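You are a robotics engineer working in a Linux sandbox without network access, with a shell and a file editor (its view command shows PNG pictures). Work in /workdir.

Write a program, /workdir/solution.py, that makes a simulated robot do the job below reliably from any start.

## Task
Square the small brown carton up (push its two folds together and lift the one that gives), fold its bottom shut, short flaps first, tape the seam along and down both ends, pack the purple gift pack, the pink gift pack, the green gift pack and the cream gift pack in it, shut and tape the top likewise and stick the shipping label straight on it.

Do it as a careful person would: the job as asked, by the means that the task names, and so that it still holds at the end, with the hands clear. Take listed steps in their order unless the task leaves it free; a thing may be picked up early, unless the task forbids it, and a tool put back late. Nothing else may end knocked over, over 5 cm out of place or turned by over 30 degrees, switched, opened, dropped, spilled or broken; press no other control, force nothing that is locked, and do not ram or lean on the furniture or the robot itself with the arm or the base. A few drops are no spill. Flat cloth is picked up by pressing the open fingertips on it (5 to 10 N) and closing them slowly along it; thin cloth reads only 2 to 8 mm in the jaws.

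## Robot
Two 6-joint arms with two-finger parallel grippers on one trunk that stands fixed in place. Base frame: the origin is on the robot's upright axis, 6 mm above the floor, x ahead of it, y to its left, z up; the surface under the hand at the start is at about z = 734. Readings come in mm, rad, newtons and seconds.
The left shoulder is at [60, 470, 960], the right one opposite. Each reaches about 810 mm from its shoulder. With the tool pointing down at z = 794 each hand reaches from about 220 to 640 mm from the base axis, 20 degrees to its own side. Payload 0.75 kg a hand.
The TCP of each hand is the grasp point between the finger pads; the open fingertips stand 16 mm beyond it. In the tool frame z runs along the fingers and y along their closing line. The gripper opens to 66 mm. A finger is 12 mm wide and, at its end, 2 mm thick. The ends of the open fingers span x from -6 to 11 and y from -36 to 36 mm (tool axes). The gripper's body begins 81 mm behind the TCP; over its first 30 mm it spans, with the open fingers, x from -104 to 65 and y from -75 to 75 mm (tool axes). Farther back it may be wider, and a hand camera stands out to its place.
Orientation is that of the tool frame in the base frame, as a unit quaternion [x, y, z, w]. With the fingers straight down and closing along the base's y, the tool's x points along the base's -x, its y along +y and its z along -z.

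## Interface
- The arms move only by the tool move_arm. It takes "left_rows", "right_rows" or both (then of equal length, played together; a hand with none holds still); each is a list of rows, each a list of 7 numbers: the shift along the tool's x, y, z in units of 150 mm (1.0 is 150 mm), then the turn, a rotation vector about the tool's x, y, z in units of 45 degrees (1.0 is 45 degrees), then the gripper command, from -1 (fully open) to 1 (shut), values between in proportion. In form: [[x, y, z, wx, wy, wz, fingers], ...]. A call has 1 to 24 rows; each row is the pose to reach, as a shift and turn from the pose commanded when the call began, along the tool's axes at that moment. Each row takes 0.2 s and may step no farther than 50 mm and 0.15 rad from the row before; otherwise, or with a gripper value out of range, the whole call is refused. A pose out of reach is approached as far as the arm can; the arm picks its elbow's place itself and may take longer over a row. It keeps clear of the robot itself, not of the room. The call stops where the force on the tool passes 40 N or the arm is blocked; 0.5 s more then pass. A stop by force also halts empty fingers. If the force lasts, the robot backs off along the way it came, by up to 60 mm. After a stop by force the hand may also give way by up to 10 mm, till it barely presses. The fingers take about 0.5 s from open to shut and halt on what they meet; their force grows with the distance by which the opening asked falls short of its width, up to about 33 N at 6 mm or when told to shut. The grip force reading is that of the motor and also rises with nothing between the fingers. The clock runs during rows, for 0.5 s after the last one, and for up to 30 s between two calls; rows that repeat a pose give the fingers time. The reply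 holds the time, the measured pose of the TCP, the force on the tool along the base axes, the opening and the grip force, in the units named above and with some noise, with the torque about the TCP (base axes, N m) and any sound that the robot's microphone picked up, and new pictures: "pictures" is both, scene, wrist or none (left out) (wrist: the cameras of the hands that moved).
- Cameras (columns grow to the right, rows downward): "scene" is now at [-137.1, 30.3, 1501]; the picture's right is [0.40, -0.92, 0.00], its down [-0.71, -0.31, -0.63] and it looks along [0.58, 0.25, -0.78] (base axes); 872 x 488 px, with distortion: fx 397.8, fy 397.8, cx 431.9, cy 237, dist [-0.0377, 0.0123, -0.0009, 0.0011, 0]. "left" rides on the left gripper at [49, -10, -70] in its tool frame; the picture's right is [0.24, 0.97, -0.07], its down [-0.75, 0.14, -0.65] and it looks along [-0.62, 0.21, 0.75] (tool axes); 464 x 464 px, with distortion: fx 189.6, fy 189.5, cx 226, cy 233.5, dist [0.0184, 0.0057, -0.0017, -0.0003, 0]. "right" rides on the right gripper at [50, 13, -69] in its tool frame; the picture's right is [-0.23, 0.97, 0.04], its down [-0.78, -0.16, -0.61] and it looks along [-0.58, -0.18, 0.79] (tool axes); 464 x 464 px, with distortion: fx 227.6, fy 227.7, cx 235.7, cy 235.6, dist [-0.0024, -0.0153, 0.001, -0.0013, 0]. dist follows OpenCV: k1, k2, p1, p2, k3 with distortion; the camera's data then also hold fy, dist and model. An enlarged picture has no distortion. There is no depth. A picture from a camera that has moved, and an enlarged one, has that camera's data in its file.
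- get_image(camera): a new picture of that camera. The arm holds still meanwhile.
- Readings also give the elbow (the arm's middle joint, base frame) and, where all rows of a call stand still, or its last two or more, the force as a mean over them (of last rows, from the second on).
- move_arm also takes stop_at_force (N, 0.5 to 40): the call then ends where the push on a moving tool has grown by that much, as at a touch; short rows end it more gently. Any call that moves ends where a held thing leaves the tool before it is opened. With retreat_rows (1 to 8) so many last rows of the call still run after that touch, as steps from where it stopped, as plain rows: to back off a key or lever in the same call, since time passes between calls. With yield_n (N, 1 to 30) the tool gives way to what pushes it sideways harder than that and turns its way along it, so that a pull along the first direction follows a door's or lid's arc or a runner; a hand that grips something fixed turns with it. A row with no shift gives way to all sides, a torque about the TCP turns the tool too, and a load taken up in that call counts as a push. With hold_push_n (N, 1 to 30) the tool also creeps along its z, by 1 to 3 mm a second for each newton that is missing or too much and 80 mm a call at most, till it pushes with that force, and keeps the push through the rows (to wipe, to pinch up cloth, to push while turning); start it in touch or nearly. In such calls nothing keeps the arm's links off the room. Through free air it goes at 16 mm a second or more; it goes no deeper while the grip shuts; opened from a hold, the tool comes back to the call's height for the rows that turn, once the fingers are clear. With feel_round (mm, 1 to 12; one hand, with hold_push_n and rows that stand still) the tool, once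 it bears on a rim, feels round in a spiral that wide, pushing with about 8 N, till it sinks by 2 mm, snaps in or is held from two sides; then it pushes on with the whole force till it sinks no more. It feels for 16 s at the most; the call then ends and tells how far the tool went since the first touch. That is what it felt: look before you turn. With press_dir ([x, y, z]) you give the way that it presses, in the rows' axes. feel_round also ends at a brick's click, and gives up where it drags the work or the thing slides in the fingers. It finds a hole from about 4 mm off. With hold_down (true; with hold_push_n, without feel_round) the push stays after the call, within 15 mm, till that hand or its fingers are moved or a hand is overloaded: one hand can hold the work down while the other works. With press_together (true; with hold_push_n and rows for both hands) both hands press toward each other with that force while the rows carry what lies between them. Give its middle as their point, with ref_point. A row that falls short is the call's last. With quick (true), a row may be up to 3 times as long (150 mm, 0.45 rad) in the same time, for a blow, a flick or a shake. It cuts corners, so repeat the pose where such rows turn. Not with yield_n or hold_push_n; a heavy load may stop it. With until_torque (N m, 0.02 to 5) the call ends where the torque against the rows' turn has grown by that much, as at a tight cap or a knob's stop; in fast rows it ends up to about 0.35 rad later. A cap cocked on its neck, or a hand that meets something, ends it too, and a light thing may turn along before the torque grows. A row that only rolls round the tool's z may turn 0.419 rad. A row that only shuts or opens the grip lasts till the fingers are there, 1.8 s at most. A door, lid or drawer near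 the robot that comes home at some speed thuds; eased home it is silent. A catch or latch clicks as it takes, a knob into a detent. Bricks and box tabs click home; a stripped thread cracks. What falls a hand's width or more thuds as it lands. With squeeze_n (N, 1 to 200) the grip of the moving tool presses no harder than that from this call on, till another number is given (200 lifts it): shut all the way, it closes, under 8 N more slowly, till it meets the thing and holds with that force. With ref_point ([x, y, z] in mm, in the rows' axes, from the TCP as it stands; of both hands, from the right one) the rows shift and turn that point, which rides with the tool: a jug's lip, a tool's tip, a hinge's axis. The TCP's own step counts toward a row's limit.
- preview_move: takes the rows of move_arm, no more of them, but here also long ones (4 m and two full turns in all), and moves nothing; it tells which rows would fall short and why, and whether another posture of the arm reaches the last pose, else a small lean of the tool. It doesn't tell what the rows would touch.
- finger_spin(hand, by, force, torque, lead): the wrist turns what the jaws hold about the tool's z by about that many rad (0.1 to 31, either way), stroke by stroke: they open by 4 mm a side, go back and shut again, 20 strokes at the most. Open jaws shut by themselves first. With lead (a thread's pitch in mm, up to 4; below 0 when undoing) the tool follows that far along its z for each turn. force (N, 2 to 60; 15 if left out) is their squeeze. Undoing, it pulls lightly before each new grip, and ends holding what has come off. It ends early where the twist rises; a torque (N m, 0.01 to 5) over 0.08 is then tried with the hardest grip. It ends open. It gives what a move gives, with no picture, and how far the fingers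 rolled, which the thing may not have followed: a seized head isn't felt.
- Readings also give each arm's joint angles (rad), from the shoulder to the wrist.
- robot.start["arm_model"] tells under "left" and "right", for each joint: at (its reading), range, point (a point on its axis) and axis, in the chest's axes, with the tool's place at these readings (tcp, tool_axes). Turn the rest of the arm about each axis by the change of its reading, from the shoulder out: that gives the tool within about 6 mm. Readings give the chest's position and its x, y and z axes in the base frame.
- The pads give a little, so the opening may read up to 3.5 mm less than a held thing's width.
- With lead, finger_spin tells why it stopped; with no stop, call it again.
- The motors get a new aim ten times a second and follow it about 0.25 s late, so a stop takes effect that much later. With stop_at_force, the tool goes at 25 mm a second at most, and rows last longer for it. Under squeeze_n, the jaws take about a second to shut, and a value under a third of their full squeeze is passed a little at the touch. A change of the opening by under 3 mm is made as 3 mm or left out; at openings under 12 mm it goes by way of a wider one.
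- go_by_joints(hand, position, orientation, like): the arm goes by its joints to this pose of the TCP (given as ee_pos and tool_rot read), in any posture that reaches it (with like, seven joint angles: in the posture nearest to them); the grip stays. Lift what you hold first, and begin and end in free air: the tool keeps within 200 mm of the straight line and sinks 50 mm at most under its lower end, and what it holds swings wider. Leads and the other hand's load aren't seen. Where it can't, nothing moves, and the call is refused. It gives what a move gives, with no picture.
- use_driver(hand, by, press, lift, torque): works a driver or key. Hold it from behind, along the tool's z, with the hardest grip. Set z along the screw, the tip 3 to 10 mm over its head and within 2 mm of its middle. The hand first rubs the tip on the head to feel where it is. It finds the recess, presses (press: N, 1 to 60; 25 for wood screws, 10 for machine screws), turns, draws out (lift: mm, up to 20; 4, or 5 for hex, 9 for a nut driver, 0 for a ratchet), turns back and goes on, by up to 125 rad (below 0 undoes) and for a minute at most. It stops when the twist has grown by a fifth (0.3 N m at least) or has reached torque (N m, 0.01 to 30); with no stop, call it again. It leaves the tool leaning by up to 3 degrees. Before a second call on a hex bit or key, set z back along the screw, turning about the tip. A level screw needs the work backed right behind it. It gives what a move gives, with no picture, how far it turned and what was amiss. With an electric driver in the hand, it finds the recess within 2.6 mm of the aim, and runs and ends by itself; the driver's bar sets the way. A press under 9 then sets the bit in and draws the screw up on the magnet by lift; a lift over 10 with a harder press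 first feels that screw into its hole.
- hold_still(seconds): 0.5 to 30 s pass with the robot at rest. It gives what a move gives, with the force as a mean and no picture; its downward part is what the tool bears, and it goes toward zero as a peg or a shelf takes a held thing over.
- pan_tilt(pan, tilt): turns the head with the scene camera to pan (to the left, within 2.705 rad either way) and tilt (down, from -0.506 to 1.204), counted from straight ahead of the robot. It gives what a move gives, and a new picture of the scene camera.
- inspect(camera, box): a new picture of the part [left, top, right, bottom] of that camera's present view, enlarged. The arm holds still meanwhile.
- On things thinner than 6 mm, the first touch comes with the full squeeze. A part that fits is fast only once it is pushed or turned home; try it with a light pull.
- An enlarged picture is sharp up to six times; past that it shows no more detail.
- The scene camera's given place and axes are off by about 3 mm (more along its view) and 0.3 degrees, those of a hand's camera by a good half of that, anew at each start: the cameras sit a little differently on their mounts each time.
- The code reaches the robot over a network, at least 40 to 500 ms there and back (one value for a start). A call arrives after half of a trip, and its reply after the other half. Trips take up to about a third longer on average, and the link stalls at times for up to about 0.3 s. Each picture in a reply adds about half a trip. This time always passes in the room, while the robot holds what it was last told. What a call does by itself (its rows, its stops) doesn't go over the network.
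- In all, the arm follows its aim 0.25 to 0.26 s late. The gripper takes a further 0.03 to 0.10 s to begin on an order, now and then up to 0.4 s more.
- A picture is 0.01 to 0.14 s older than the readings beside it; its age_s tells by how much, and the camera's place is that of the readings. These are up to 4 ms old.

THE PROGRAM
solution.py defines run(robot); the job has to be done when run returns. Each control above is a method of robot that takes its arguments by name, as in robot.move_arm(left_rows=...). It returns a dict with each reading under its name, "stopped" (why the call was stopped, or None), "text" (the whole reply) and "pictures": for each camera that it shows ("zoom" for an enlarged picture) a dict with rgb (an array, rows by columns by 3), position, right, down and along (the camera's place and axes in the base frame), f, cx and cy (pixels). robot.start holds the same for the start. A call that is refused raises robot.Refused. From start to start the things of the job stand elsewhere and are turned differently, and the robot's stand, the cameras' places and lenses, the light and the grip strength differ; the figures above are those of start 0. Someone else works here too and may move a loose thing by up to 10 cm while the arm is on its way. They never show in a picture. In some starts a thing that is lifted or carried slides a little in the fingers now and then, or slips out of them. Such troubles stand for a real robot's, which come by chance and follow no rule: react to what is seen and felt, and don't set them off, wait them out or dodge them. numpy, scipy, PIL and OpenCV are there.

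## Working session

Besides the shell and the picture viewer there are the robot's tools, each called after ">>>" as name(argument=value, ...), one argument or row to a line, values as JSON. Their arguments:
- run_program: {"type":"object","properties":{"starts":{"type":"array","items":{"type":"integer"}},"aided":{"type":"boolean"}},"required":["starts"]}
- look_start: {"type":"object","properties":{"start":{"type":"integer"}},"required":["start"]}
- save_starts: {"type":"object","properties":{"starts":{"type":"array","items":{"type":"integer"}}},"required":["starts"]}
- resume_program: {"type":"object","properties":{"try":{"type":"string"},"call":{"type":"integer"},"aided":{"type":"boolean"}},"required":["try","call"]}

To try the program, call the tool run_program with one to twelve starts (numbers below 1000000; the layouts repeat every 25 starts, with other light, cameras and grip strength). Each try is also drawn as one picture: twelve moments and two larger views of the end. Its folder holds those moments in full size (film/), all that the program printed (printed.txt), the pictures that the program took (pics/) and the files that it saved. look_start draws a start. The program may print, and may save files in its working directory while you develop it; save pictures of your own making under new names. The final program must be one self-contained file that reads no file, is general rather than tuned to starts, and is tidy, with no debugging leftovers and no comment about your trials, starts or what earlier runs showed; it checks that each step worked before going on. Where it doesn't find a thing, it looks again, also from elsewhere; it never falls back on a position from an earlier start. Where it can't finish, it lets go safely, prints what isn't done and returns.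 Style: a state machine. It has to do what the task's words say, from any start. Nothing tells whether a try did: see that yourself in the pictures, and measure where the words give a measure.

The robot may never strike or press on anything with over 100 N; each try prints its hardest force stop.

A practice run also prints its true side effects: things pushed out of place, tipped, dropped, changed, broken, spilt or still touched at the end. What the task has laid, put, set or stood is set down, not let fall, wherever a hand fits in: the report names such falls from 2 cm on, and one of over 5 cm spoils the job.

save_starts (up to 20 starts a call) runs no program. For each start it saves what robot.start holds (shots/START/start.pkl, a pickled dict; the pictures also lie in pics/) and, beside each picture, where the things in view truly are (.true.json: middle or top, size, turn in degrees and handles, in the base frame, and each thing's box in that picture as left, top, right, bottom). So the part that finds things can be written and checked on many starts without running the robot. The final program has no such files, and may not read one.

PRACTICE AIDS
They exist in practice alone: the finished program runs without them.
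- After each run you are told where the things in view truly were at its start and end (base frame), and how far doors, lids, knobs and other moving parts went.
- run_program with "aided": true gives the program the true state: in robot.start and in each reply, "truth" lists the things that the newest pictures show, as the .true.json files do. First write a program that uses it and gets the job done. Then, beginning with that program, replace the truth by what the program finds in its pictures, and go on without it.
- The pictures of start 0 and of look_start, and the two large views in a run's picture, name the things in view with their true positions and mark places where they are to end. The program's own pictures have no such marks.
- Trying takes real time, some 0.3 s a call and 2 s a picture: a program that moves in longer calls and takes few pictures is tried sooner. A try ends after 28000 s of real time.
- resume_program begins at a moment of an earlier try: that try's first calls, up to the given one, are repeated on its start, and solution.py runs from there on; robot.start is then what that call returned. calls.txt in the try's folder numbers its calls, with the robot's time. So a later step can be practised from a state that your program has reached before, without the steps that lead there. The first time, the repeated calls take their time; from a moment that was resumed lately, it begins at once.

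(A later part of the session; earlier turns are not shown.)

```bash
cd /workdir && cat src/g_job.py
```

```text
# ---------------------------------------------------------------- the job

class Job:
    """The state machine. A state does one step, checks it and gives the next state."""

    OPENING, SQUARING, BOTTOM_UP, UPRIGHT, LABELLING = (380, 90), (380, 10, 0), (395, -25, 65), (384, 14, 65), (384, 85, 100)
    LABEL_PLACE = Pose((0, -40, 0))
    SLOTS = {"purple": (52, 0, 13), "pink": (-8, 0, 8), "green": (61, 1, 15), "cream": (1, 1, 8)}
    TRIES = 5

    def __init__(self, robot):
        self.rig = Rig(robot, self.obstacles)
        self.eyes = Eyes(self.rig)
        self.bench = Bench(self.eyes)
        self.left, self.right = self.rig.arms
        self.gun_home = self.gun_grip = self.gun_width = self.label_grip = self.way_back = None
        self.push_height = 7.5
        self.to_do = ["square the carton up", "shut and tape its bottom", *(f"pack the {c} gift pack" for c in self.SLOTS),
                      "shut and tape its top", "stick the label on"]
        self.state = self.again = self.survey
        self.failures = collections.Counter()

    def run(self):
        while self.state:
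            self.step()
        if self.to_do:
            print("Not done: " + "; ".join(self.to_do) + ".")

    def step(self):
        """Run one state. After trouble, let go and take the job up at `self.again`."""
        state = self.again = self.state
        try:
            self.state = state()
        except (Trouble, ArithmeticError, LookupError, ValueError, cv2.error) as trouble:
            print(f"{state.__name__}: {trouble}")
            self.failures[state.__name__, len(self.to_do)] += 1
            self.state = self.again if max(self.failures.values()) < self.TRIES else None
            self.let_go()

    def let_go(self):
        """Put back what the hands hold and draw them back, but for a hand that the next state needs as it is."""
        rig = self.rig
        busy = {self.take_gun: self.left, self.stick_label: self.right}.get(self.state)
        for arm in (arm for arm in (self.right, self.left) if arm is not busy):
            try:
                if arm.held and (arm.width > 15 or self.label_grip):
                    self.lay_gun_down() if arm.load else self.lay_back(arm)
                arm.held, arm.load = [], 0.0
                if arm.width > 0.8 or self.label_grip:
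                    rig.fingers([arm], max(OPEN, opening(arm.width + 25)), squeeze_n=200)
                if arm.pose.p[2] < self.bench.table + 300:
                    rig.move({arm: arm.pose.shifted(25 * Z - 50 * arm.pose.R[:, 2])}, mm=10)
                rig.park(arm)
            except Trouble as trouble:
                print(f"letting go: {trouble}")
                self.failures["let_go", len(self.to_do)] += 1
                if max(self.failures.values()) < self.TRIES:
                    return self.let_go()
                self.state = None

    def obstacles(self):
        return self.bench.obstacles()

    def station(self, place):
        """The carton as it is, moved to a place of work."""
        carton = self.bench.carton
        return replace(carton, frame=level(*place[:2], carton.frame.p[2], place[2]))

    def both(self, pose, *steps):
        """Ways for both hands, from a function of the hand's side (1 is left) and a step's numbers."""
        return {arm: [pose(side, *step) for step in steps] for arm, side in ((self.left, 1), (self.right, -1))}

    def look(self, arm, camera, target):
        """A view of a target by a hand's camera, from a given place."""
        poses = [Pose.placing((50, 0, -70), camera, aim(target - camera, x=Z) @ turn(Z, roll) @ turn(Y, tilt))
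                 for tilt in (8, 20, 35, 50) for roll in range(0, 360, 45)]
        self.rig.fingers([arm], OPEN)
        self.rig.begin(arm, *([pose] for pose in poses if self.rig.clearance(arm, [pose], self.obstacles(), arm.width).min() > 25))
        return self.eyes.wrist(arm)

    def drag(self, frame, there, middle, spread, check):
        """Slide the carton from one frame to another, under two fingertips on either side of its point `middle`."""
        def tip(side, part, height):
            axes = aim(-Z * cos(10) - side * Y * sin(10), x=-X)
            return frame.toward(there, part) @ Pose.placing(TIP, middle + vec(0, side * spread, height), axes)

        self.rig.fingers(self.rig.arms, SHUT)
        for arm, way in self.both(tip, (0, 60), (0, 0), (1, 0)).items():
            self.rig.begin(arm, way)
        check()
        self.rig.move(self.both(tip, (0, 15)))
        self.rig.move(self.both(tip, (0, -12), (0.5, -12), (1, -12)), mm=7)
        lag = np.mean([arm.goal.p - arm.pose.p for arm in self.rig.arms], axis=0) * (X + Y)
        self.rig.move({arm: arm.goal.shifted(lag) for arm in self.rig.arms}, mm=7, onward=True)
        self.rig.move(self.both(tip, (1, 60)))

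    def check_unmoved(self):
        before = self.bench.carton.frame
        if self.bench.see_carton().frame.gap(before)[0] > 4:
            raise Trouble("the carton has been moved")

    def check_pinch(self, *arms):
        if not all(1 < arm.width < 5 for arm in arms):
            raise Trouble("a flap is not between the fingers")

    # ------------------------------------------------------------ getting ready

    def survey(self):
        bench = self.bench
        for arm in self.rig.arms:
            self.rig.move({arm: arm.pose.shifted(Z * max(0.0, 950 - arm.pose.p[2]))}, grip=OPEN)
            self.rig.park(arm)
        bench.white = white_tone(self.eyes.scene(Eyes.AHEAD), bench.table)
        bench.see_all(measure_table=True)
        return self.calibrate_arms

    def calibrate_arms(self):
        """Each hand looks at the things from four sides, which tells where it truly is."""
        rig, bench = self.rig, self.bench
        self.again = self.survey
        shots = []
        for arm, side in ((self.left, 1), (self.right, -1)):
            own = []
            for bearing, slant, roll in ((60, 35, 180), (100, 35, 90), (75, 45, 0), (35, 35, -80)):
                ahead = turn(Z, -side * bearing)[:, 0]
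                axes = aim(ahead * sin(slant) - Z * cos(slant), x=ahead) @ turn(Z, side * roll)
                camera = bench.carton.frame.p - 370 * axes[:, 2]
                rig.begin(arm, *([Pose.placing((50, 0, -70), camera + back * unit(arm.shoulder - camera), axes @ turn(Y, 25))]
                                 for back in (0, 50, 100, -50)))
                own.append((arm.motors, rig.call("get_image", camera=arm.side)["pictures"][arm.side], arm.finger_blocks()))
            rig.park(arm)
            arm.camera_offset = camera_offset(arm, [View(picture, arm.forward(q).inverse()) for q, picture, _ in own])
            shots += [(arm, q, View(picture, Pose(arm.forward(q).R @ arm.camera_offset), fingers)) for q, picture, fingers in own]
        things = [*bench.carton.blocks(), *bench.pack_blocks(), *moved(bench.gun, Gun.SHAPE),
                  *moved(bench.label, [*Label.EDGE, Label.FEEDER])]
        zeros, shift, share = calibrate(shots, things)
        before = bench.base
        bench.see_flat_carton()
        if share < 0.5 - 0.03 * sum(self.failures.values()) or bench.base.gap(before)[0] > 3:
            raise Trouble("the hands' pictures do not agree with the scene")
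        for arm, zero in zeros.items():
            arm.zero = zero
        bench.base, self.eyes.shift = bench.base.shifted(shift), shift
        bench.table += shift[2]
        return self.place_carton

    # ------------------------------------------------------------ squaring the carton up

    def place_carton(self):
        """Slide the flat carton under two fingertips to where the hands have room beside its folds."""
        bench = self.bench
        sheet = lattice(loop([(137, 122, 5), (137, -292, 5), (-137, -292, 5), (-137, 122, 5)]))
        bulk = np.concatenate([sheet, lattice([box((-25, 15), (130, 175), (35, 35)), box((-30, 20), (-358, -300), (55, 55))])])
        liked = level(*self.OPENING, bench.table)
        frames = [liked.shifted(by).turned(Z, yaw) for by in grid(30, 80, 10) for yaw in range(-4, 13, 4)]
        for last in (False, False, False, True):
            bench.see_all()
            base, neighbours = bench.base, bench.neighbours()
            least = min(5, distances(base @ sheet, neighbours).min())
            free = [f for f in frames if distances(base.toward(f, 0.5) @ sheet, neighbours).min() >= least]
            there = bench.roomiest(liked, [base, *free], bulk)
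            if np.abs(there @ sheet - base @ sheet).max() < (40 if last else 20 if distances(base @ bulk, neighbours).min() > 7 else 6):
                return self.open_carton
            self.drag(base, there, (-35, -85, 8), 160, self.check_flat_carton)
            self.rig.park(self.left, self.right)
        raise Trouble("the carton does not slide with the hands")

    def check_flat_carton(self):
        bench = self.bench
        seen, share = slide([self.eyes.close(bench.carton.blocks())], Carton.lying(Pose(), 2).blocks(), bench.base)
        if share < 0.35 or seen.gap(bench.base)[0] > 4:
            raise Trouble("the carton has been moved")

    def open_carton(self):
        """Push the right fold, at the height of its crease, against the left hand, and lift it as it gives."""
        rig, bench, left, right = self.rig, self.bench, self.left, self.right
        self.again = self.check_opened
        along = bench.base.R[:, 1]

        def tip(side, at, lean):
            return Pose.placing((2, -2 * side, 16), at, aim(-Z * cos(lean) - side * along * sin(lean), y=along))

        def beside(side, height):
            return tip(side, bench.base @ (-5, 219 * side - 86, height), 23 + 5 * side)

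        def edge():
            return right.pose @ (2, 2, 16)

        for arm, way in self.both(beside, (90,), (0,)).items():
            rig.begin(arm, way)
        rig.move(self.both(beside, (50,)), grip=SHUT)
        self.check_flat_carton()
        rig.move(self.both(beside, (18,)), mm=12)
        for arm in (left, right):
            if not rig.touch(arm, -40 * Z) or abs((arm.pose @ TIP)[2] - bench.table) > 9:
                raise Trouble("a fingertip did not come down on the bench")
        start = edge() + Z * self.push_height
        rig.play({left: [left.command.shifted(-4 * Z)]})
        rig.move({right: [tip(-1, start - 5 * along, 24), tip(-1, start + 2 * along - 2 * Z, 24)]}, mm=3)
        for _ in range(17):
            if -right.force @ along < 11:
                rig.play({right: [right.command.shifted(3 * along + 0.4 * Z * (start - edge()))]})
        if not 12 < (edge() - start) @ along < 42:
            self.push_height -= 1.0
            raise Trouble("the hands did not meet the folds")
        crease, radius, arc = edge() + Carton.SHORT * along - 6 * Z, Carton.SHORT - 8, []
        rig.play({right: [right.command.shifted((Z + 0.4 * along) * lift) for lift in (8, 16, 22, 26)]})
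        for angle in range(10, 78, 8):
            spoke = Z * sin(angle) - along * cos(angle)
            arc.append(tip(-1, crease + radius * spoke, 24))
            rig.play({right: right.commands(arc[-1:])})
            radius += np.clip((right.force @ spoke - np.interp(angle, (18, 42), (20, 10))) / 3, -3, 4)
            if np.linalg.norm(edge() - crease) > Carton.SHORT + 8 or -right.force @ along > 28:
                self.push_height += 1.0
                break
        down = arc[:1:-1] if len(arc) > 6 else arc[::-1]
        rig.move({right: [*down, down[-1].shifted(10 * Z - 45 * along), down[-1].shifted(90 * Z - 60 * along)]}, mm=20)
        rig.move({left: left.pose.shifted(100 * Z + 20 * along)})
        return self.check_opened

    def check_opened(self):
        self.rig.park(self.left, self.right)
        self.bench.see_lying_carton()
        self.again = self.place_carton
        if self.bench.carton.corner < 12:
            raise Trouble("the carton has not opened")
        return self.stand_carton

    def stand_carton(self):
        """Pinch the raised fold, and roll the carton onto its top flaps."""
        rig, bench, right = self.rig, self.bench, self.right
        self.again = self.check_opened
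        across, along = bench.base.R.T[:2]
        corner = bench.carton.corner
        low = bench.base @ (0, 120, Carton.CARD)
        raised = low - Carton.LONG * along + Carton.SHORT * (Z * sin(corner) - along * cos(corner))

        def fork(at, slope, deep, over=0):
            ahead, up = along * cos(slope) - Z * sin(slope), along * sin(slope) + Z * cos(slope)
            return Pose.placing(TIP, at + deep * ahead + over * up - 20 * across, aim(ahead * cos(20) + across * sin(20), y=up))

        def sheet(roll, slope, lift):
            middle = low - 205 * cos(slope) * along + Z * (lift + 205 * sin(slope) + 133 * sin(roll) * cos(slope))
            return Pose(middle, turn(across, -slope) @ aim(Z * sin(roll) - across * cos(roll), y=along))

        grip = sheet(0, 20, 0).inverse() @ fork(low, 20, -368)
        rolling = [sheet(*step) @ grip for step in ((0, 20, 0), (20, 14, 12), (45, 8, 15), (70, 3, 15), (90, 0, 15), (90, 0, -5))]
        for slope in (28, 35, 42, 48, 55):
            entry = [fork(raised, slope, -60, 5), fork(raised, slope, 0, 10), fork(raised, slope, 30, slope / 2.7), rolling[0]]
            if rig.clearance(right, entry, bench.neighbours(), 66).min() > 6:
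                break
        rig.fingers([right], OPEN)
        rig.begin(right, entry + rolling)
        rig.move({right: entry}, mm=15)
        rig.fingers([right], SHUT)
        if not 4 < right.width < 16:
            raise Trouble("the fold is not between the fingers")
        self.again = self.check_standing
        bench.carton = Carton(sheet(90, 0, 0).shifted(-20 * across), 25.0)
        rig.move({right: rolling[1:]}, mm=10, rad=0.08)
        rig.move({right: rolling[-1].shifted(5 * Z)}, mm=0.5, ease=OPEN)
        rig.move({right: right.pose.shifted(30 * Z - 90 * along)}, mm=10)
        return self.check_standing

    def check_standing(self):
        self.again = self.check_opened
        self.rig.park(self.left, self.right)
        self.bench.see_carton(reach=64)
        return self.square_carton

    def square_carton(self):
        """With a short flap in each hand, bend the corners past square and back."""
        rig, bench = self.rig, self.bench
        self.again = self.check_standing
        carton, there = bench.carton, self.station(self.SQUARING)

        def pinch(side, part, corner, lift):
            held = Carton(carton.frame.toward(there.frame, part), corner)
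            return held.pinch("left" if side > 0 else "right", -12, 55 + lift, side)

        bending = [(0, carton.corner, 12), (0.5, max(60, carton.corner), 12), (1, 95, 12), (1, 132, 12), (1, 92, 12), (1, 92, -2)]
        rig.fingers(rig.arms, opening(min(40, 97 * sin(carton.corner))))
        for arm, way in self.both(pinch, (0, carton.corner, 55), *bending).items():
            rig.begin(arm, way)
        self.check_unmoved()
< truncated lines 287-494 >
...162, -60, 6, 88), (160, 0, -34, 90), (158, 0, -62, 91), mm=12, onward=False)
            far = self.press_roller(pried, [(x, 0, -62, 91) for x in range(112, 91, -4)])[0]
            if "rip" in self.roll((far, 0, -16, 90)):
                break
            self.roll((165, 0, -14, 88), (165, -60, 30, 88), mm=12)
        else:
            raise Trouble("the tape did not take")
        self.roll((106, 0, 0, 82), (104, 0, -8, 60), (98, 0, -20, 45), (43, 0, -21, 45))
        aside = carton.poke(90, 36, 0, 65)
        rig.move({left: [left.pose.shifted(15 * Z), aside.shifted(15 * Z), aside.shifted(-3 * Z)]}, mm=8)
        rig.press(left, 20)
        self.roll((-40, 0, -21, 45), (-112, 0, -21, 38), (-135, 0, -18, 33), (-150, 0, -16, 29))
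        near = self.press_roller(1.3, [(-126, 0, -15, 29), (-116, 0, -9, 29), *[(x, 0, -4, 29) for x in range(-111, -95, 4)]])[0]
        self.roll((near, 0, -40, 29))
        for slope in (38, 44, 50, 56):
            if "snap" in self.roll((near - 6, 0, -45, slope)):
                break
        self.roll((-160, 0, -45, 45), (-178, 0, 10, 45), mm=6)
        self.roll((-185, -30, 45, 60), (-100, -200, 60, 75), mm=12)
        return self.put_gun_back

    def lay_gun_down(self):
        rig, right = self.rig, self.right
        way, _, joints = self.gun_way(self.gun_home)
        rig.travel(right, joints)
        rig.move({right: way[:1:-1]}, mm=10, rad=0.08)
        right.held, right.load = [], 0.0
        rig.fingers([right], opening(40))
        rig.move({right: [way[1], way[0].shifted(40 * Z)]}, mm=20)
        self.bench.gun = self.gun_home

    def put_gun_back(self):
        self.again = self.check_gun_back
        self.lay_gun_down()
        self.rig.move({self.left: [self.left.pose.shifted(40 * Z), self.left.pose.shifted(150 * (Y + Z))]})
        return self.check_gun_back

    def check_gun_back(self):
        self.rig.park(self.left, self.right)
        self.bench.see_gun()
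        shift, angle = self.bench.gun.gap(self.gun_home)
        if shift > 35 or angle > 0.35:
            self.grasp_gun()
            raise Trouble("the tape gun was not back in its place")
        return self.check_tape

    def check_tape(self):
        """The tape has to cover the whole seam and reach well down both ends."""
        bench = self.bench
        carton = bench.see_carton(replace(bench.carton, upper=(90, 90, 70, 70)), loose=(2, 3))
        view, down = self.eyes.close(carton.blocks()[4:8]), range(12, 38, 5)
        seam = find_tape(view, carton.seam, range(-110, 111, 5)).all(1)
        if seam.mean() < 0.25 and min(carton.upper[2:]) < 80:
            self.again = self.spread_flaps if carton.lower else self.fold_bottom_long_flaps
            raise Trouble("the long flaps have come up")
        bench.carton = replace(carton, upper=(90,) * 4)
        near, far = (carton.seam @ Pose(123.5 * way * X, aim(way * X, x=-Z)) for way in (-1, 1))
        near = find_tape(view, near, down).any(1)
        far = find_tape(self.look(self.right, far @ (-90, -30, 110), far @ (25, 0, 0)), far, down).any(1)
        self.rig.park(self.right)
        self.again = self.hold_lid
        if seam.mean() < 0.92 or min(near.mean(), far.mean()) < 0.8:
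            raise Trouble(f"tape covers {seam.mean():.0%} of the seam, {near.mean():.0%} and {far.mean():.0%} of the ends")
        self.tick("shut and tape its top" if carton.lower else "shut and tape its bottom")
        return self.clear_feeder if carton.lower else self.flip_carton

    # ------------------------------------------------------------ packing

    def flip_carton(self):
        """Hold the carton between both hands' tips and roll it over."""
        rig, bench = self.rig, self.bench
        carton = bench.see_carton()
        self.again = self.check_flipped

        def tip(side, out, lift, roll, frame=carton.frame):
            ahead = -side * X * cos(10) - Z * sin(10)
            axes = turn(ahead, -side * (roll + 55)) @ aim(ahead, x=Z)
            return frame @ Pose.placing(TIP, (side * (89 + out), 0, lift - 27), axes)

        bulk = [tip(side, out, -28, 180, Pose()) @ self.left.points(0) for side in (1, -1) for out in (-10, 20)]
        bulk.append(lattice([box((-89, 89), (-124, 124), (-120, -120))]))
        there = bench.roomiest(carton.frame, [carton.frame.shifted(by) for by in grid(40, 50, 10)], np.concatenate(bulk))
        over = [(-17, 0, 0), *[(-17, 78, roll) for roll in range(0, 181, 45)], (-17, 30, 180, there), (-17, -31, 180, there)]
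        rig.fingers(rig.arms, SHUT)
        for arm, way in self.both(tip, (50, 60, 0), *over).items():
            rig.begin(arm, way)
        rig.move(self.both(tip, (12, 0, 0)), mm=20)
        rig.settle({self.left: tip(1, 12, 0, 0), self.right: tip(-1, 12, 0, 0)}, 3)
        rig.move(self.both(tip, *over), mm=10, rad=0.1)
        bench.carton = replace(carton, frame=there)
        rig.move(self.both(tip, (15, -28, 180, there), (50, 100, 180, there)), mm=10)
        return self.check_flipped

    def check_flipped(self):
        bench = self.bench
        self.again = self.flip_carton
        frame = bench.carton.frame
        self.rig.park(self.left, self.right)
        bench.see_carton(Carton(level(*frame.p[:2], bench.table + Carton.LID, frame.yaw), 180 - bench.carton.corner, lower=90.0))
        return self.spread_flaps

    def spread_flaps(self):
        """Bend both long flaps outward to make room for the hand, and bring the carton within its reach."""
        rig = self.rig
        carton, there = self.bench.see_carton(loose=(2, 3)), self.station(self.UPRIGHT)
        rig.fingers(rig.arms, opening(45))
        ways = {}
        for arm, side, fold in ((self.left, "back", carton.upper[3]), (self.right, "front", carton.upper[2])):
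            steps = [(0, fold, 125), (0, fold, 50), *[(k / 4, fold - (65 + fold) * k / 4, 50) for k in (1, 2, 3, 4)],
                     (1, -49, 50), (1, -32, 50), (1, -32, 125)]
            ways[arm] = rig.begin(arm, *([replace(carton, frame=carton.frame.toward(there.frame, part)).pinch(side, 0, out, facing, lean, bend)
                                          for part, bend, out in steps] for lean in (0, -10, 10, -20, 20) for facing in (1, -1)))
        rig.move({arm: way[1] for arm, way in ways.items()}, mm=15)
        rig.fingers(rig.arms, SHUT)
        self.check_pinch(*rig.arms)
        self.bench.carton = there.folded({2: -28, 3: -28})
        rig.move({arm: way[2:-1] for arm, way in ways.items()}, mm=6)
        rig.fingers(rig.arms, OPEN)
        rig.move({arm: way[-1] for arm, way in ways.items()}, mm=15)
        rig.park(*rig.arms)
        if max(self.bench.see_carton(loose=(2, 3)).upper[2:]) > -18:
            raise Trouble("the long flaps do not stay spread")
        return self.pack_gift if self.bench.packs else self.fold_top_flaps

    def pack_grasp(self, top):
        """The best way to take a pack: the hand in the pack's frame, and its way down."""
        bench, left, height = self.bench, self.left, self.bench.pack_size[2]
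        near = [bench.PLATFORM, *bench.carton.blocks()]
        options = []
        for frame in (f for f in (top, top.turned(Z, 180)) if f.R[1, 0] > -0.3):
            for lean, roll in itertools.product((12, 18, 24), range(-21, 28, 3)):
                grip = Pose.placing(TIP, (-14, 0, 9 - height), aim(-Z * cos(lean) - X * sin(lean), x=X))
                hand = (frame @ grip).turned(frame.R[:, 0], -roll, frame @ grip @ TIP)
                hand = hand.shifted(Z * max(0, 33 * abs(sin(roll)) - 6) - frame.R[:, 1] * roll / 9)
                stretch = np.linalg.norm(hand @ (0, 0, -left.HAND) + 50 * Z - left.shoulder)
                room = self.rig.clearance(left, [hand, hand.shifted(50 * Z)], near, 66).min()
                liked = np.interp(top.p[0], (480, 560), (0, 6))
                cost = abs(roll - liked) + lean / 2 + 3 * max(0, 12 - room) + 5 * max(0, stretch - 592)
                options.append((cost, grip, [hand.shifted(50 * Z), hand]))
        return min(options, key=lambda option: option[0])[1:]

    def pack_gift(self):
        """Take the next pack and lay it in the carton."""
        rig, bench, left = self.rig, self.bench, self.left
        colour = next(c for c in self.SLOTS if c in bench.packs)
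        along, layer, roll = self.SLOTS[colour]
        _, width, height = bench.pack_size
        shape = Pack.shape(bench.pack_size)
        carton = bench.see_carton()
        bench.see_pack(colour)
        rig.fingers([left], OPEN)
        rig.begin(left, self.pack_grasp(bench.packs[colour])[1])
        grip, self.way_back = self.pack_grasp(bench.still_there(left, shape, bench.packs[colour]))
        rig.move({left: self.way_back}, mm=8)
        rig.fingers([left], SHUT, squeeze_n=14)
        if not width - 6 < left.width < width + 12:
            raise Trouble(f"the {colour} gift pack is not between the fingers")
        left.held = moved(grip.inverse(), shape)
        rig.move({left: self.way_back[0].shifted(20 * unit(left.shoulder - left.pose.p))}, mm=10)

        def hand(y, z, tilt=0.0):
            return carton.frame @ Pose((0, y, z + width / 2 * sin(tilt)), turn(X, tilt)) @ grip

        rest = (layer + 1) * height - 45
        above = hand(0.55 * along, height + 145).turned(carton.frame.R[:, 1], 15)
        rig.travel(left, left.postures(above)[0])
        self.check_unmoved()
        rig.move({left: hand(0.55 * along, height + 65)}, mm=20)
        expected = left.pose @ grip.inverse()
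        seen, share = find_held([self.eyes.wrist(left).unprinted(expected.p)], shape, expected, grip.p, (6, 1, 4, 2, 10, 2))
        if share > 0.4:
            grip = Pose(seen.inverse() @ left.pose.p, grip.R)
        rig.move({left: [hand(0.55 * along, height + 65), hand(along, rest + 45, roll), hand(along, rest, roll)]}, mm=8)
        rig.settle({left: hand(along, rest, roll)}, 3)
        if left.width < width - 6:
            raise Trouble(f"the {colour} gift pack has slipped out")
        left.held = []
        rig.fingers([left], max(OPEN, opening(left.width + 9)))
        rig.move({left: [hand(along, rest + 45, roll), hand(0.55 * along, height + 100)]}, mm=15)
        laid = carton.frame @ Pose((0, along, rest))
        share = slide([self.eyes.wrist(left).unprinted(laid.p)], shape, laid, (12, 7, 4, 3))[1]
        rig.move({left: above})
        rig.park(left)
        if share < 0.3 and bench.pack_in(self.eyes.scene(), colour):
            raise Trouble(f"the {colour} gift pack does not lie in the carton")
        del bench.packs[colour]
        self.tick(f"pack the {colour} gift pack")
        return self.pack_gift if bench.packs else self.fold_top_flaps

    def lay_back(self, arm):
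        if arm.pose.gap(self.bench.carton.frame)[0] < 140:
            self.rig.move({arm: arm.pose.shifted(Z * (self.bench.table + 220 - arm.pose.p[2]))}, mm=15)
        self.rig.move({arm: self.rig.begin(arm, self.way_back)}, mm=8)

    # ------------------------------------------------------------ labelling

    def clear_feeder(self):
        """Slide the carton away from the label's feeder."""
        carton, there = self.bench.see_carton(), self.station(self.LABELLING)
        self.drag(carton.seam, there.seam, (0, 0, 0), 72, self.check_unmoved)
        self.bench.carton = there
        self.rig.park(self.left, self.right)
        if vec(*self.bench.see_carton().frame.gap(there.frame)) @ (1, 100) > 50:
            raise Trouble("the carton did not slide with the hands")
        return self.take_label

    def take_label(self):
        """Pinch the end of the label that stands out from its feeder, and peel it off."""
        rig, bench, right = self.rig, self.bench, self.right
        bench.see_label()
        near = [*bench.carton.blocks(), *moved(bench.gun, Gun.BULK)]

        def grip(slope, facing):
            return Pose.placing(TIP, (15 - Label.LENGTH / 2, 0, -3), aim(X * cos(slope) - Z * sin(slope), x=Y * facing))

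        def way(label, hand):
            return [label @ hand @ Pose((0, 0, -45)), label @ hand, label @ hand.shifted((-30, 0, 25)), label @ hand.shifted((-90, 0, 160))]

        slopes = [s for s in range(25, 70, 5) if rig.clearance(right, way(bench.label, grip(s, 1)), near, 24).min() > 10] or [70]
        rig.fingers([right], opening(24), squeeze_n=200)
        hand = bench.label.inverse() @ rig.begin(right, *(way(bench.label, grip(s, f)) for s in slopes for f in (1, -1)))[1]
        poses = way(bench.still_there(right, [*Label.EDGE, Label.FEEDER], bench.label), hand)
        rig.move({right: poses[1]}, mm=8)
        rig.settle({right: poses[1]})
        rig.fingers([right], SHUT)
        rig.move({right: poses[2:]}, mm=8)
        if label_stands_out(self.eyes.wrist(right), bench.label) > 0.5:
            raise Trouble("the label is still on its feeder")
        self.label_grip, self.way_back = np.sign(hand.R[1, 0]), poses[:0:-1]
        right.held = [box((-40, 40), (-50, 50), (0, 115))]
        return self.stick_label

    def stick_label(self):
        """Lay the label down from its free end on, beside the tape, and wipe it on."""
        rig, left, right = self.rig, self.left, self.right
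        place = self.bench.see_carton().seam @ self.LABEL_PLACE

        def hand(slope, lift=0.0, back=0.0):
            at = (57 - 99 * cos(slope) - back, 0, 3 + lift + 99 * sin(slope))
            return place @ Pose.placing(TIP, at, aim(X * cos(36) - Z * sin(36), x=Y * self.label_grip))

        def finger(x, lift):
            return place @ Pose.placing((-4, 0, 16), (x, 0, lift), aim(-Y * sin(50) - Z * cos(50), x=Z))

        rig.begin(right, [hand(45, 80), hand(0)])
        self.check_unmoved()
        rig.move({right: hand(45, 25)}, mm=20)
        self.again, right.held = self.check_label, []
        rig.move({right: [hand(slope) for slope in (45, 30, 15, 0)]}, mm=5)
        rig.begin(left, [finger(35, 60), finger(35, 0)])
        rig.move({left: [finger(35, 15), finger(35, -8)]}, mm=6, grip=SHUT)
        rig.move({right: hand(0, 4)}, mm=1, ease=opening(10))
        rig.move({right: [hand(0, 8, 30), hand(0, 60, 80)]}, mm=5)
        rig.park(right)
        rig.move({left: [finger(*step) for step in ((-54, -8), (-54, 15), (0, 15), (0, -8), (54, -8), (54, 60))]}, mm=6)
        rig.park(left)
        return self.check_label

    def check_label(self):
        """The label has to lie wholly on the lid, and straight."""
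        carton = self.bench.see_carton()
        label, share = find_stuck_label(self.eyes.close(carton.blocks()[:4]), carton.seam @ self.LABEL_PLACE)
        if share < 0.5:
            self.again = self.take_label
            raise Trouble("the label is not on the carton")
        label = carton.seam.inverse() @ label
        if abs(label.yaw) < 8 and abs(label.p[1]) + Label.WIDTH / 2 < Carton.SHORT / 2 + 5:
            self.tick("stick the label on")
        return None

    def tick(self, item):
        if item in self.to_do:
            self.to_do.remove(item)


def run(robot):
    Job(robot).run()
```

```bash
cd /workdir && sed -n 286,496p src/g_job.py
```

```text
        self.check_unmoved()
        rig.move(self.both(pinch, (0, carton.corner, 40)))
        rig.move(self.both(pinch, (0, carton.corner, 0)), mm=8)
        rig.fingers(rig.arms, SHUT)
        self.check_pinch(*rig.arms)
        bench.carton = replace(there, corner=80.0)
        rig.move(self.both(pinch, *bending), mm=12)
        self.check_pinch(*rig.arms)
        bench.carton = replace(there, corner=91.0)
        return self.fold_bottom_short_flaps

    # ------------------------------------------------------------ folding

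    def fold_bottom_short_flaps(self):
        """Push both short flaps far in, so that they spring back no higher than level."""
        rig, carton = self.rig, self.bench.carton
        self.again = self.check_bottom_short_flaps

        def pad(side, fold, width=4.0, out=None, along=24):
            tilt = np.interp(fold, (0, 90, 100, 120, 140, 160), (0, -30, -30, -12, 0, 8))
            return carton.pad("left" if side > 0 else "right", fold, out or np.interp(fold, (90, 150), (57, 50)),
                              -along * side, side, tilt, -side * min(fold, 140) / 7, width)

        if self.left.grip != SHUT:
            rig.fingers(rig.arms, opening(40))
            for arm, way in self.both(pad, (0, 40, 120), (100, 40)).items():
                rig.begin(arm, way)
        rig.move(self.both(pad, (0, 40)), mm=3, ease=opening(40))
        self.bench.carton = carton.folded({0: 90, 1: 90})
        rig.move(self.both(pad, *[(fold, 40) for fold in range(10, 101, 10)]), mm=8)
        rig.move(self.both(pad, (110, 20), (120,)), mm=4, ease=SHUT)
        rig.move(self.both(pad, (130,), (143,), (156,), (168,), (175,)), mm=6)
        rig.move(self.both(pad, (140,), (115,), (90,), (30, 4, 130)))
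        return self.check_bottom_short_flaps

    def check_bottom_short_flaps(self):
        self.rig.park(self.left, self.right)
        carton = self.bench.see_carton(loose=(0, 1))
        self.again = self.fold_bottom_short_flaps
        if min(carton.upper[:2]) < 82 or abs(carton.corner - 90) > 6:
            raise Trouble("the short flaps do not stay down")
        self.tick("square the carton up")
        return self.turn_carton

    def turn_carton(self):
        """Turn the carton by a long flap, so that each hand faces one long flap."""
        rig, left, carton, there = self.rig, self.left, self.bench.see_carton(), self.station(self.BOTTOM_UP)

        def pinch(part, out, facing):
            return replace(carton, frame=carton.frame.toward(there.frame, part)).pinch("back", 30, out, facing, -30)

        rig.fingers([left], opening(40))
        way = rig.begin(left, *([pinch(*step, facing) for step in ((0, 130), (0, 50), (0.5, 52), (1, 50), (1, 130))] for facing in (1, -1)))
        rig.move({left: way[1]}, mm=15)
        rig.fingers([left], SHUT)
        self.check_pinch(left)
        self.bench.carton = there
        rig.move({left: way[2:4]}, mm=12, rad=0.08)
        rig.fingers([left], opening(40))
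        rig.move({left: [way[4], way[4].shifted(150 * Y)]})
        if abs(wrapped(self.bench.see_carton().frame.yaw - there.frame.yaw)) > 8:
            raise Trouble("the carton did not turn with the hand")
        return self.fold_bottom_long_flaps

    def fold_bottom_long_flaps(self):
        """Each hand folds a long flap with one finger while the other backs the wall."""
        rig, left, right = self.rig, self.left, self.right
        carton = self.bench.see_carton(loose=(2, 3))
        outward = carton.frame.R[:, 0]
        rig.fingers(rig.arms, OPEN)
        ways = {}
        for arm, side, sign in ((left, "back", 1), (right, "front", -1)):
            options = [[carton.fork(side, fold, 52, 0, facing, swing=swing) for fold in (-10, 0, 15, 30, 45, 60, 75, 90, 96)]
                       for swing in (0, 12, -12) for facing in (1, -1)]
            ways[arm] = rig.begin(arm, *([way[0].shifted(50 * sign * outward + 15 * Z), *way] for way in options))
        rig.move({arm: way[1] for arm, way in ways.items()}, mm=15)
        self.bench.carton = carton.folded({2: 45, 3: 45})
        rig.move({arm: way[2:] for arm, way in ways.items()}, mm=5)
        rig.press(right, 14)
        rig.move({left: [ways[left][5], ways[left][5].shifted(90 * outward + 60 * Z)]}, mm=20)
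        self.bench.see_carton(carton.folded({2: 90, 3: 45}), loose=(3,))
        return self.hold_lid

    def fold_top_flaps(self):
        """Fold the short flaps, and while the left hand holds the near one, the right long flap over them."""
        rig, left, right = self.rig, self.left, self.right
        carton = self.bench.see_carton(loose=(2, 3, 0, 1))
        outward = carton.frame.R[:, 0]

        def pad(side, fold, out=None):
            out = out or np.interp(fold, (96, 150), (57, 50))
            if side > 0:
                return carton.pad("left", fold, out, -25, -1, -15 if fold < 100 else 3, 10)
            return carton.pad("right", fold, out, np.interp(fold, (110, 150), (-5, 24)), -1, np.interp(fold, (140, 160), (0, 8)), 20)

        rig.fingers(rig.arms, SHUT, squeeze_n=200)
        for arm, way in self.both(pad, (-12, 115), (-18, 60), (96,)).items():
            rig.begin(arm, way)
        rig.move(self.both(pad, (-18, 60)), mm=15)
        self.bench.carton = carton.folded({0: 50, 1: 80})
        rig.move(self.both(pad, *[(fold,) for fold in range(0, 97, 12)]), mm=8)
        rig.move({left: pad(1, 104), right: pad(-1, 120)}, mm=4)
        rig.press(left, 14)
        rig.move({right: [pad(-1, fold) for fold in (130, 145, 160, 172)]}, mm=6)
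        rig.move({right: [*(pad(-1, fold) for fold in (140, 115, 90)), pad(-1, 30, 110), pad(-1, 30, 130).shifted(-160 * outward)]})
        carton = self.bench.see_carton(carton.folded({0: 106, 1: 90}), loose=(1,))
        if carton.upper[1] < 78:
            raise Trouble("the far short flap does not stay down")
        rig.move({left: [carton.pad("left", fold, 74, -25, -1, 5, 10).turned(Z, -30) for fold in (88, 100)]}, mm=5)
        rig.press(left, 14)
        way = [carton.fork("front", fold, np.interp(fold, (0, 60), (64, 52)), -25, -1, 27) for fold in (-40, -20, *range(0, 91, 15), 96)]
        rig.fingers([right], OPEN)
        rig.begin(right, [way[0].shifted(30 * (Z - outward)), *way])
        rig.move({right: way[0]}, mm=15)
        rig.move({right: way[1:]}, mm=5)
        rig.press(right, 14)
        rig.move({left: [left.pose.shifted(130 * Z + 20 * outward), left.pose.shifted(140 * Z + 200 * outward)]}, mm=20)
        self.bench.see_carton(carton.folded({0: 90, 1: 90, 2: 90}), loose=(3,))
        return self.hold_lid

    def hold_lid(self):
        """The left hand folds its long flap and takes over the other one too."""
        rig, left, right, carton = self.rig, self.left, self.right, self.bench.carton
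        self.again = self.check_tape
        outward = carton.frame.R[:, 0]
        steps = [(fold, 69, 55) for fold in np.linspace(min(38, carton.upper[3] - 12), 78, 6)]
        way = [carton.poke(fold, out, 30, slope) for fold, out, slope in (*steps, (84, 80, 60), (86, 100, 65), (93, 100, 65))]
        rig.fingers([left], SHUT)
        rig.begin(left, [way[0].shifted(50 * outward + 30 * Z), *way])
        rig.move({left: way[0]}, mm=15)
        rig.move({left: way[1:]}, mm=6)
        rig.press(left, 20)
        if right.pose.gap(carton.frame)[0] < 200:
            rig.move({right: right.pose.shifted(80 * Z - 120 * outward)})
        rig.park(right)
        if min(self.bench.see_carton(replace(carton, upper=(90,) * 4), loose=() if carton.upper[3] == 90 else (2, 3)).upper[2:]) < 82:
            raise Trouble("the long flaps are not down")
        return self.take_gun

    # ------------------------------------------------------------ taping

    def gun_way(self, gun):
        """The hand's way down to the lying gun and up with it, and the joints at both ends.

        Lifted level, the gun would turn in the fingers; so it is first rolled up on its roller's rim."""
        outward = unit((gun @ Gun.HANDLE - self.right.shoulder) * (X + Y))
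        for lean, swing in itertools.product(range(2, 15, 2), (0, 20, 40, 60, 80, -25, -50)):
            hand = (gun @ Gun.GRIP).turned(outward, lean, gun @ Gun.HANDLE)
            way = [hand.shifted(gun.R @ by) for by in ((-8, 0, 70), (-8, 0, 4), (0, 0, 0))]
            way += [gun.turned(Z, -swing * part) @ Gun.GRIP.turned(X, roll, Gun.RIM).shifted(lift * Z)
                    for part, roll, lift in ((0.2, 28, 0), (0.5, 52, 0), (1, 58, 120))]
            first, last = (self.right.postures(pose)[1] for pose in (way[0], way[-1]))
            if self.right.leeway(way, first) > 0.03:
                return way, first, last
        raise Trouble("the tape gun's place is out of reach")

    def grasp_gun(self):
        rig, bench, right = self.rig, self.bench, self.right
        rig.fingers([right], opening(50))
        bench.see_gun()
        rig.travel(right, self.gun_way(bench.gun)[1])
        gun = bench.still_there(right, Gun.SHAPE, bench.gun)
        way = self.gun_way(gun)[0]
        rig.move({right: way[1:3]}, mm=10)
        rig.settle({right: way[2]})
        rig.fingers([right], SHUT)
        if abs(right.width - 24) > 6:
            raise Trouble("the gun's handle is not between the fingers")
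        self.gun_home, self.gun_grip, bench.gun = self.gun_home or gun, Gun.GRIP, None
        right.held = [solid for droop in (0, 28) for solid in moved(Gun.GRIP.turned(Y, -droop).inverse(), Gun.BULK)]
        right.load = 4.0
        rig.move({right: way[3:]}, mm=12, rad=0.08)

    def take_gun(self):
        """Bring the gun beside the carton, and measure how it sits in the hand."""
        right = self.right
        self.bench.see_carton()
        self.grasp_gun()
        self.rig.travel(right, right.postures(self.gun_hand(138, -150, 35, 80))[1])
        gun, share = find_held([self.eyes.wrist(right)], Gun.SHAPE, right.pose @ Gun.GRIP.inverse(), Gun.HANDLE, (4, 1, 4, 4, 10, 5))
        self.gun_grip, self.gun_width = gun.inverse() @ right.pose, right.width
        if share < 0.4 or self.gun_grip.gap(Gun.GRIP)[1] > 0.28:
            raise Trouble("the tape gun sits askew in the hand")
        return self.lay_tape

    def gun_hand(self, x, y, z, slope):
        """The hand with the gun's roller at a place in the seam's frame, and the handle at a slope."""
        return self.bench.carton.seam @ Pose.placing(Gun.ROLLER, (x, y, z), aim(-Y, x=X * cos(slope) - Z * sin(slope))) @ self.gun_grip

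    def roll(self, *steps, mm=4.0, onward=True):
        """Take the gun through these steps; gives what was heard."""
        self.rig.heard = ""
        self.rig.move({self.right: [self.gun_hand(*step) for step in steps]}, mm=mm, rad=min(0.08, mm / 100), onward=onward)
        return self.rig.heard

    def press_roller(self, pried, steps):
        """Go through the steps till the gun's handle pries the jaws open by so many mm; gives the last one."""
        for step in steps:
            self.roll(step)
            if self.right.width >= self.gun_width + pried:
                break
        return step

    def lay_tape(self):
        """Roll the tape up the far end, along the seam and down the near end, and tip the gun to cut it."""
        rig, left, carton = self.rig, self.left, self.bench.carton
        self.again = self.take_gun
        for pried in (0.35, 1.0):
            self.roll((162, -60, 6, 88), (160, 0, -34, 90), (158, 0, -62, 91), mm=12, onward=False)
            far = self.press_roller(pried, [(x, 0, -62, 91) for x in range(112, 91, -4)])[0]
            if "rip" in self.roll((far, 0, -16, 90)):
```

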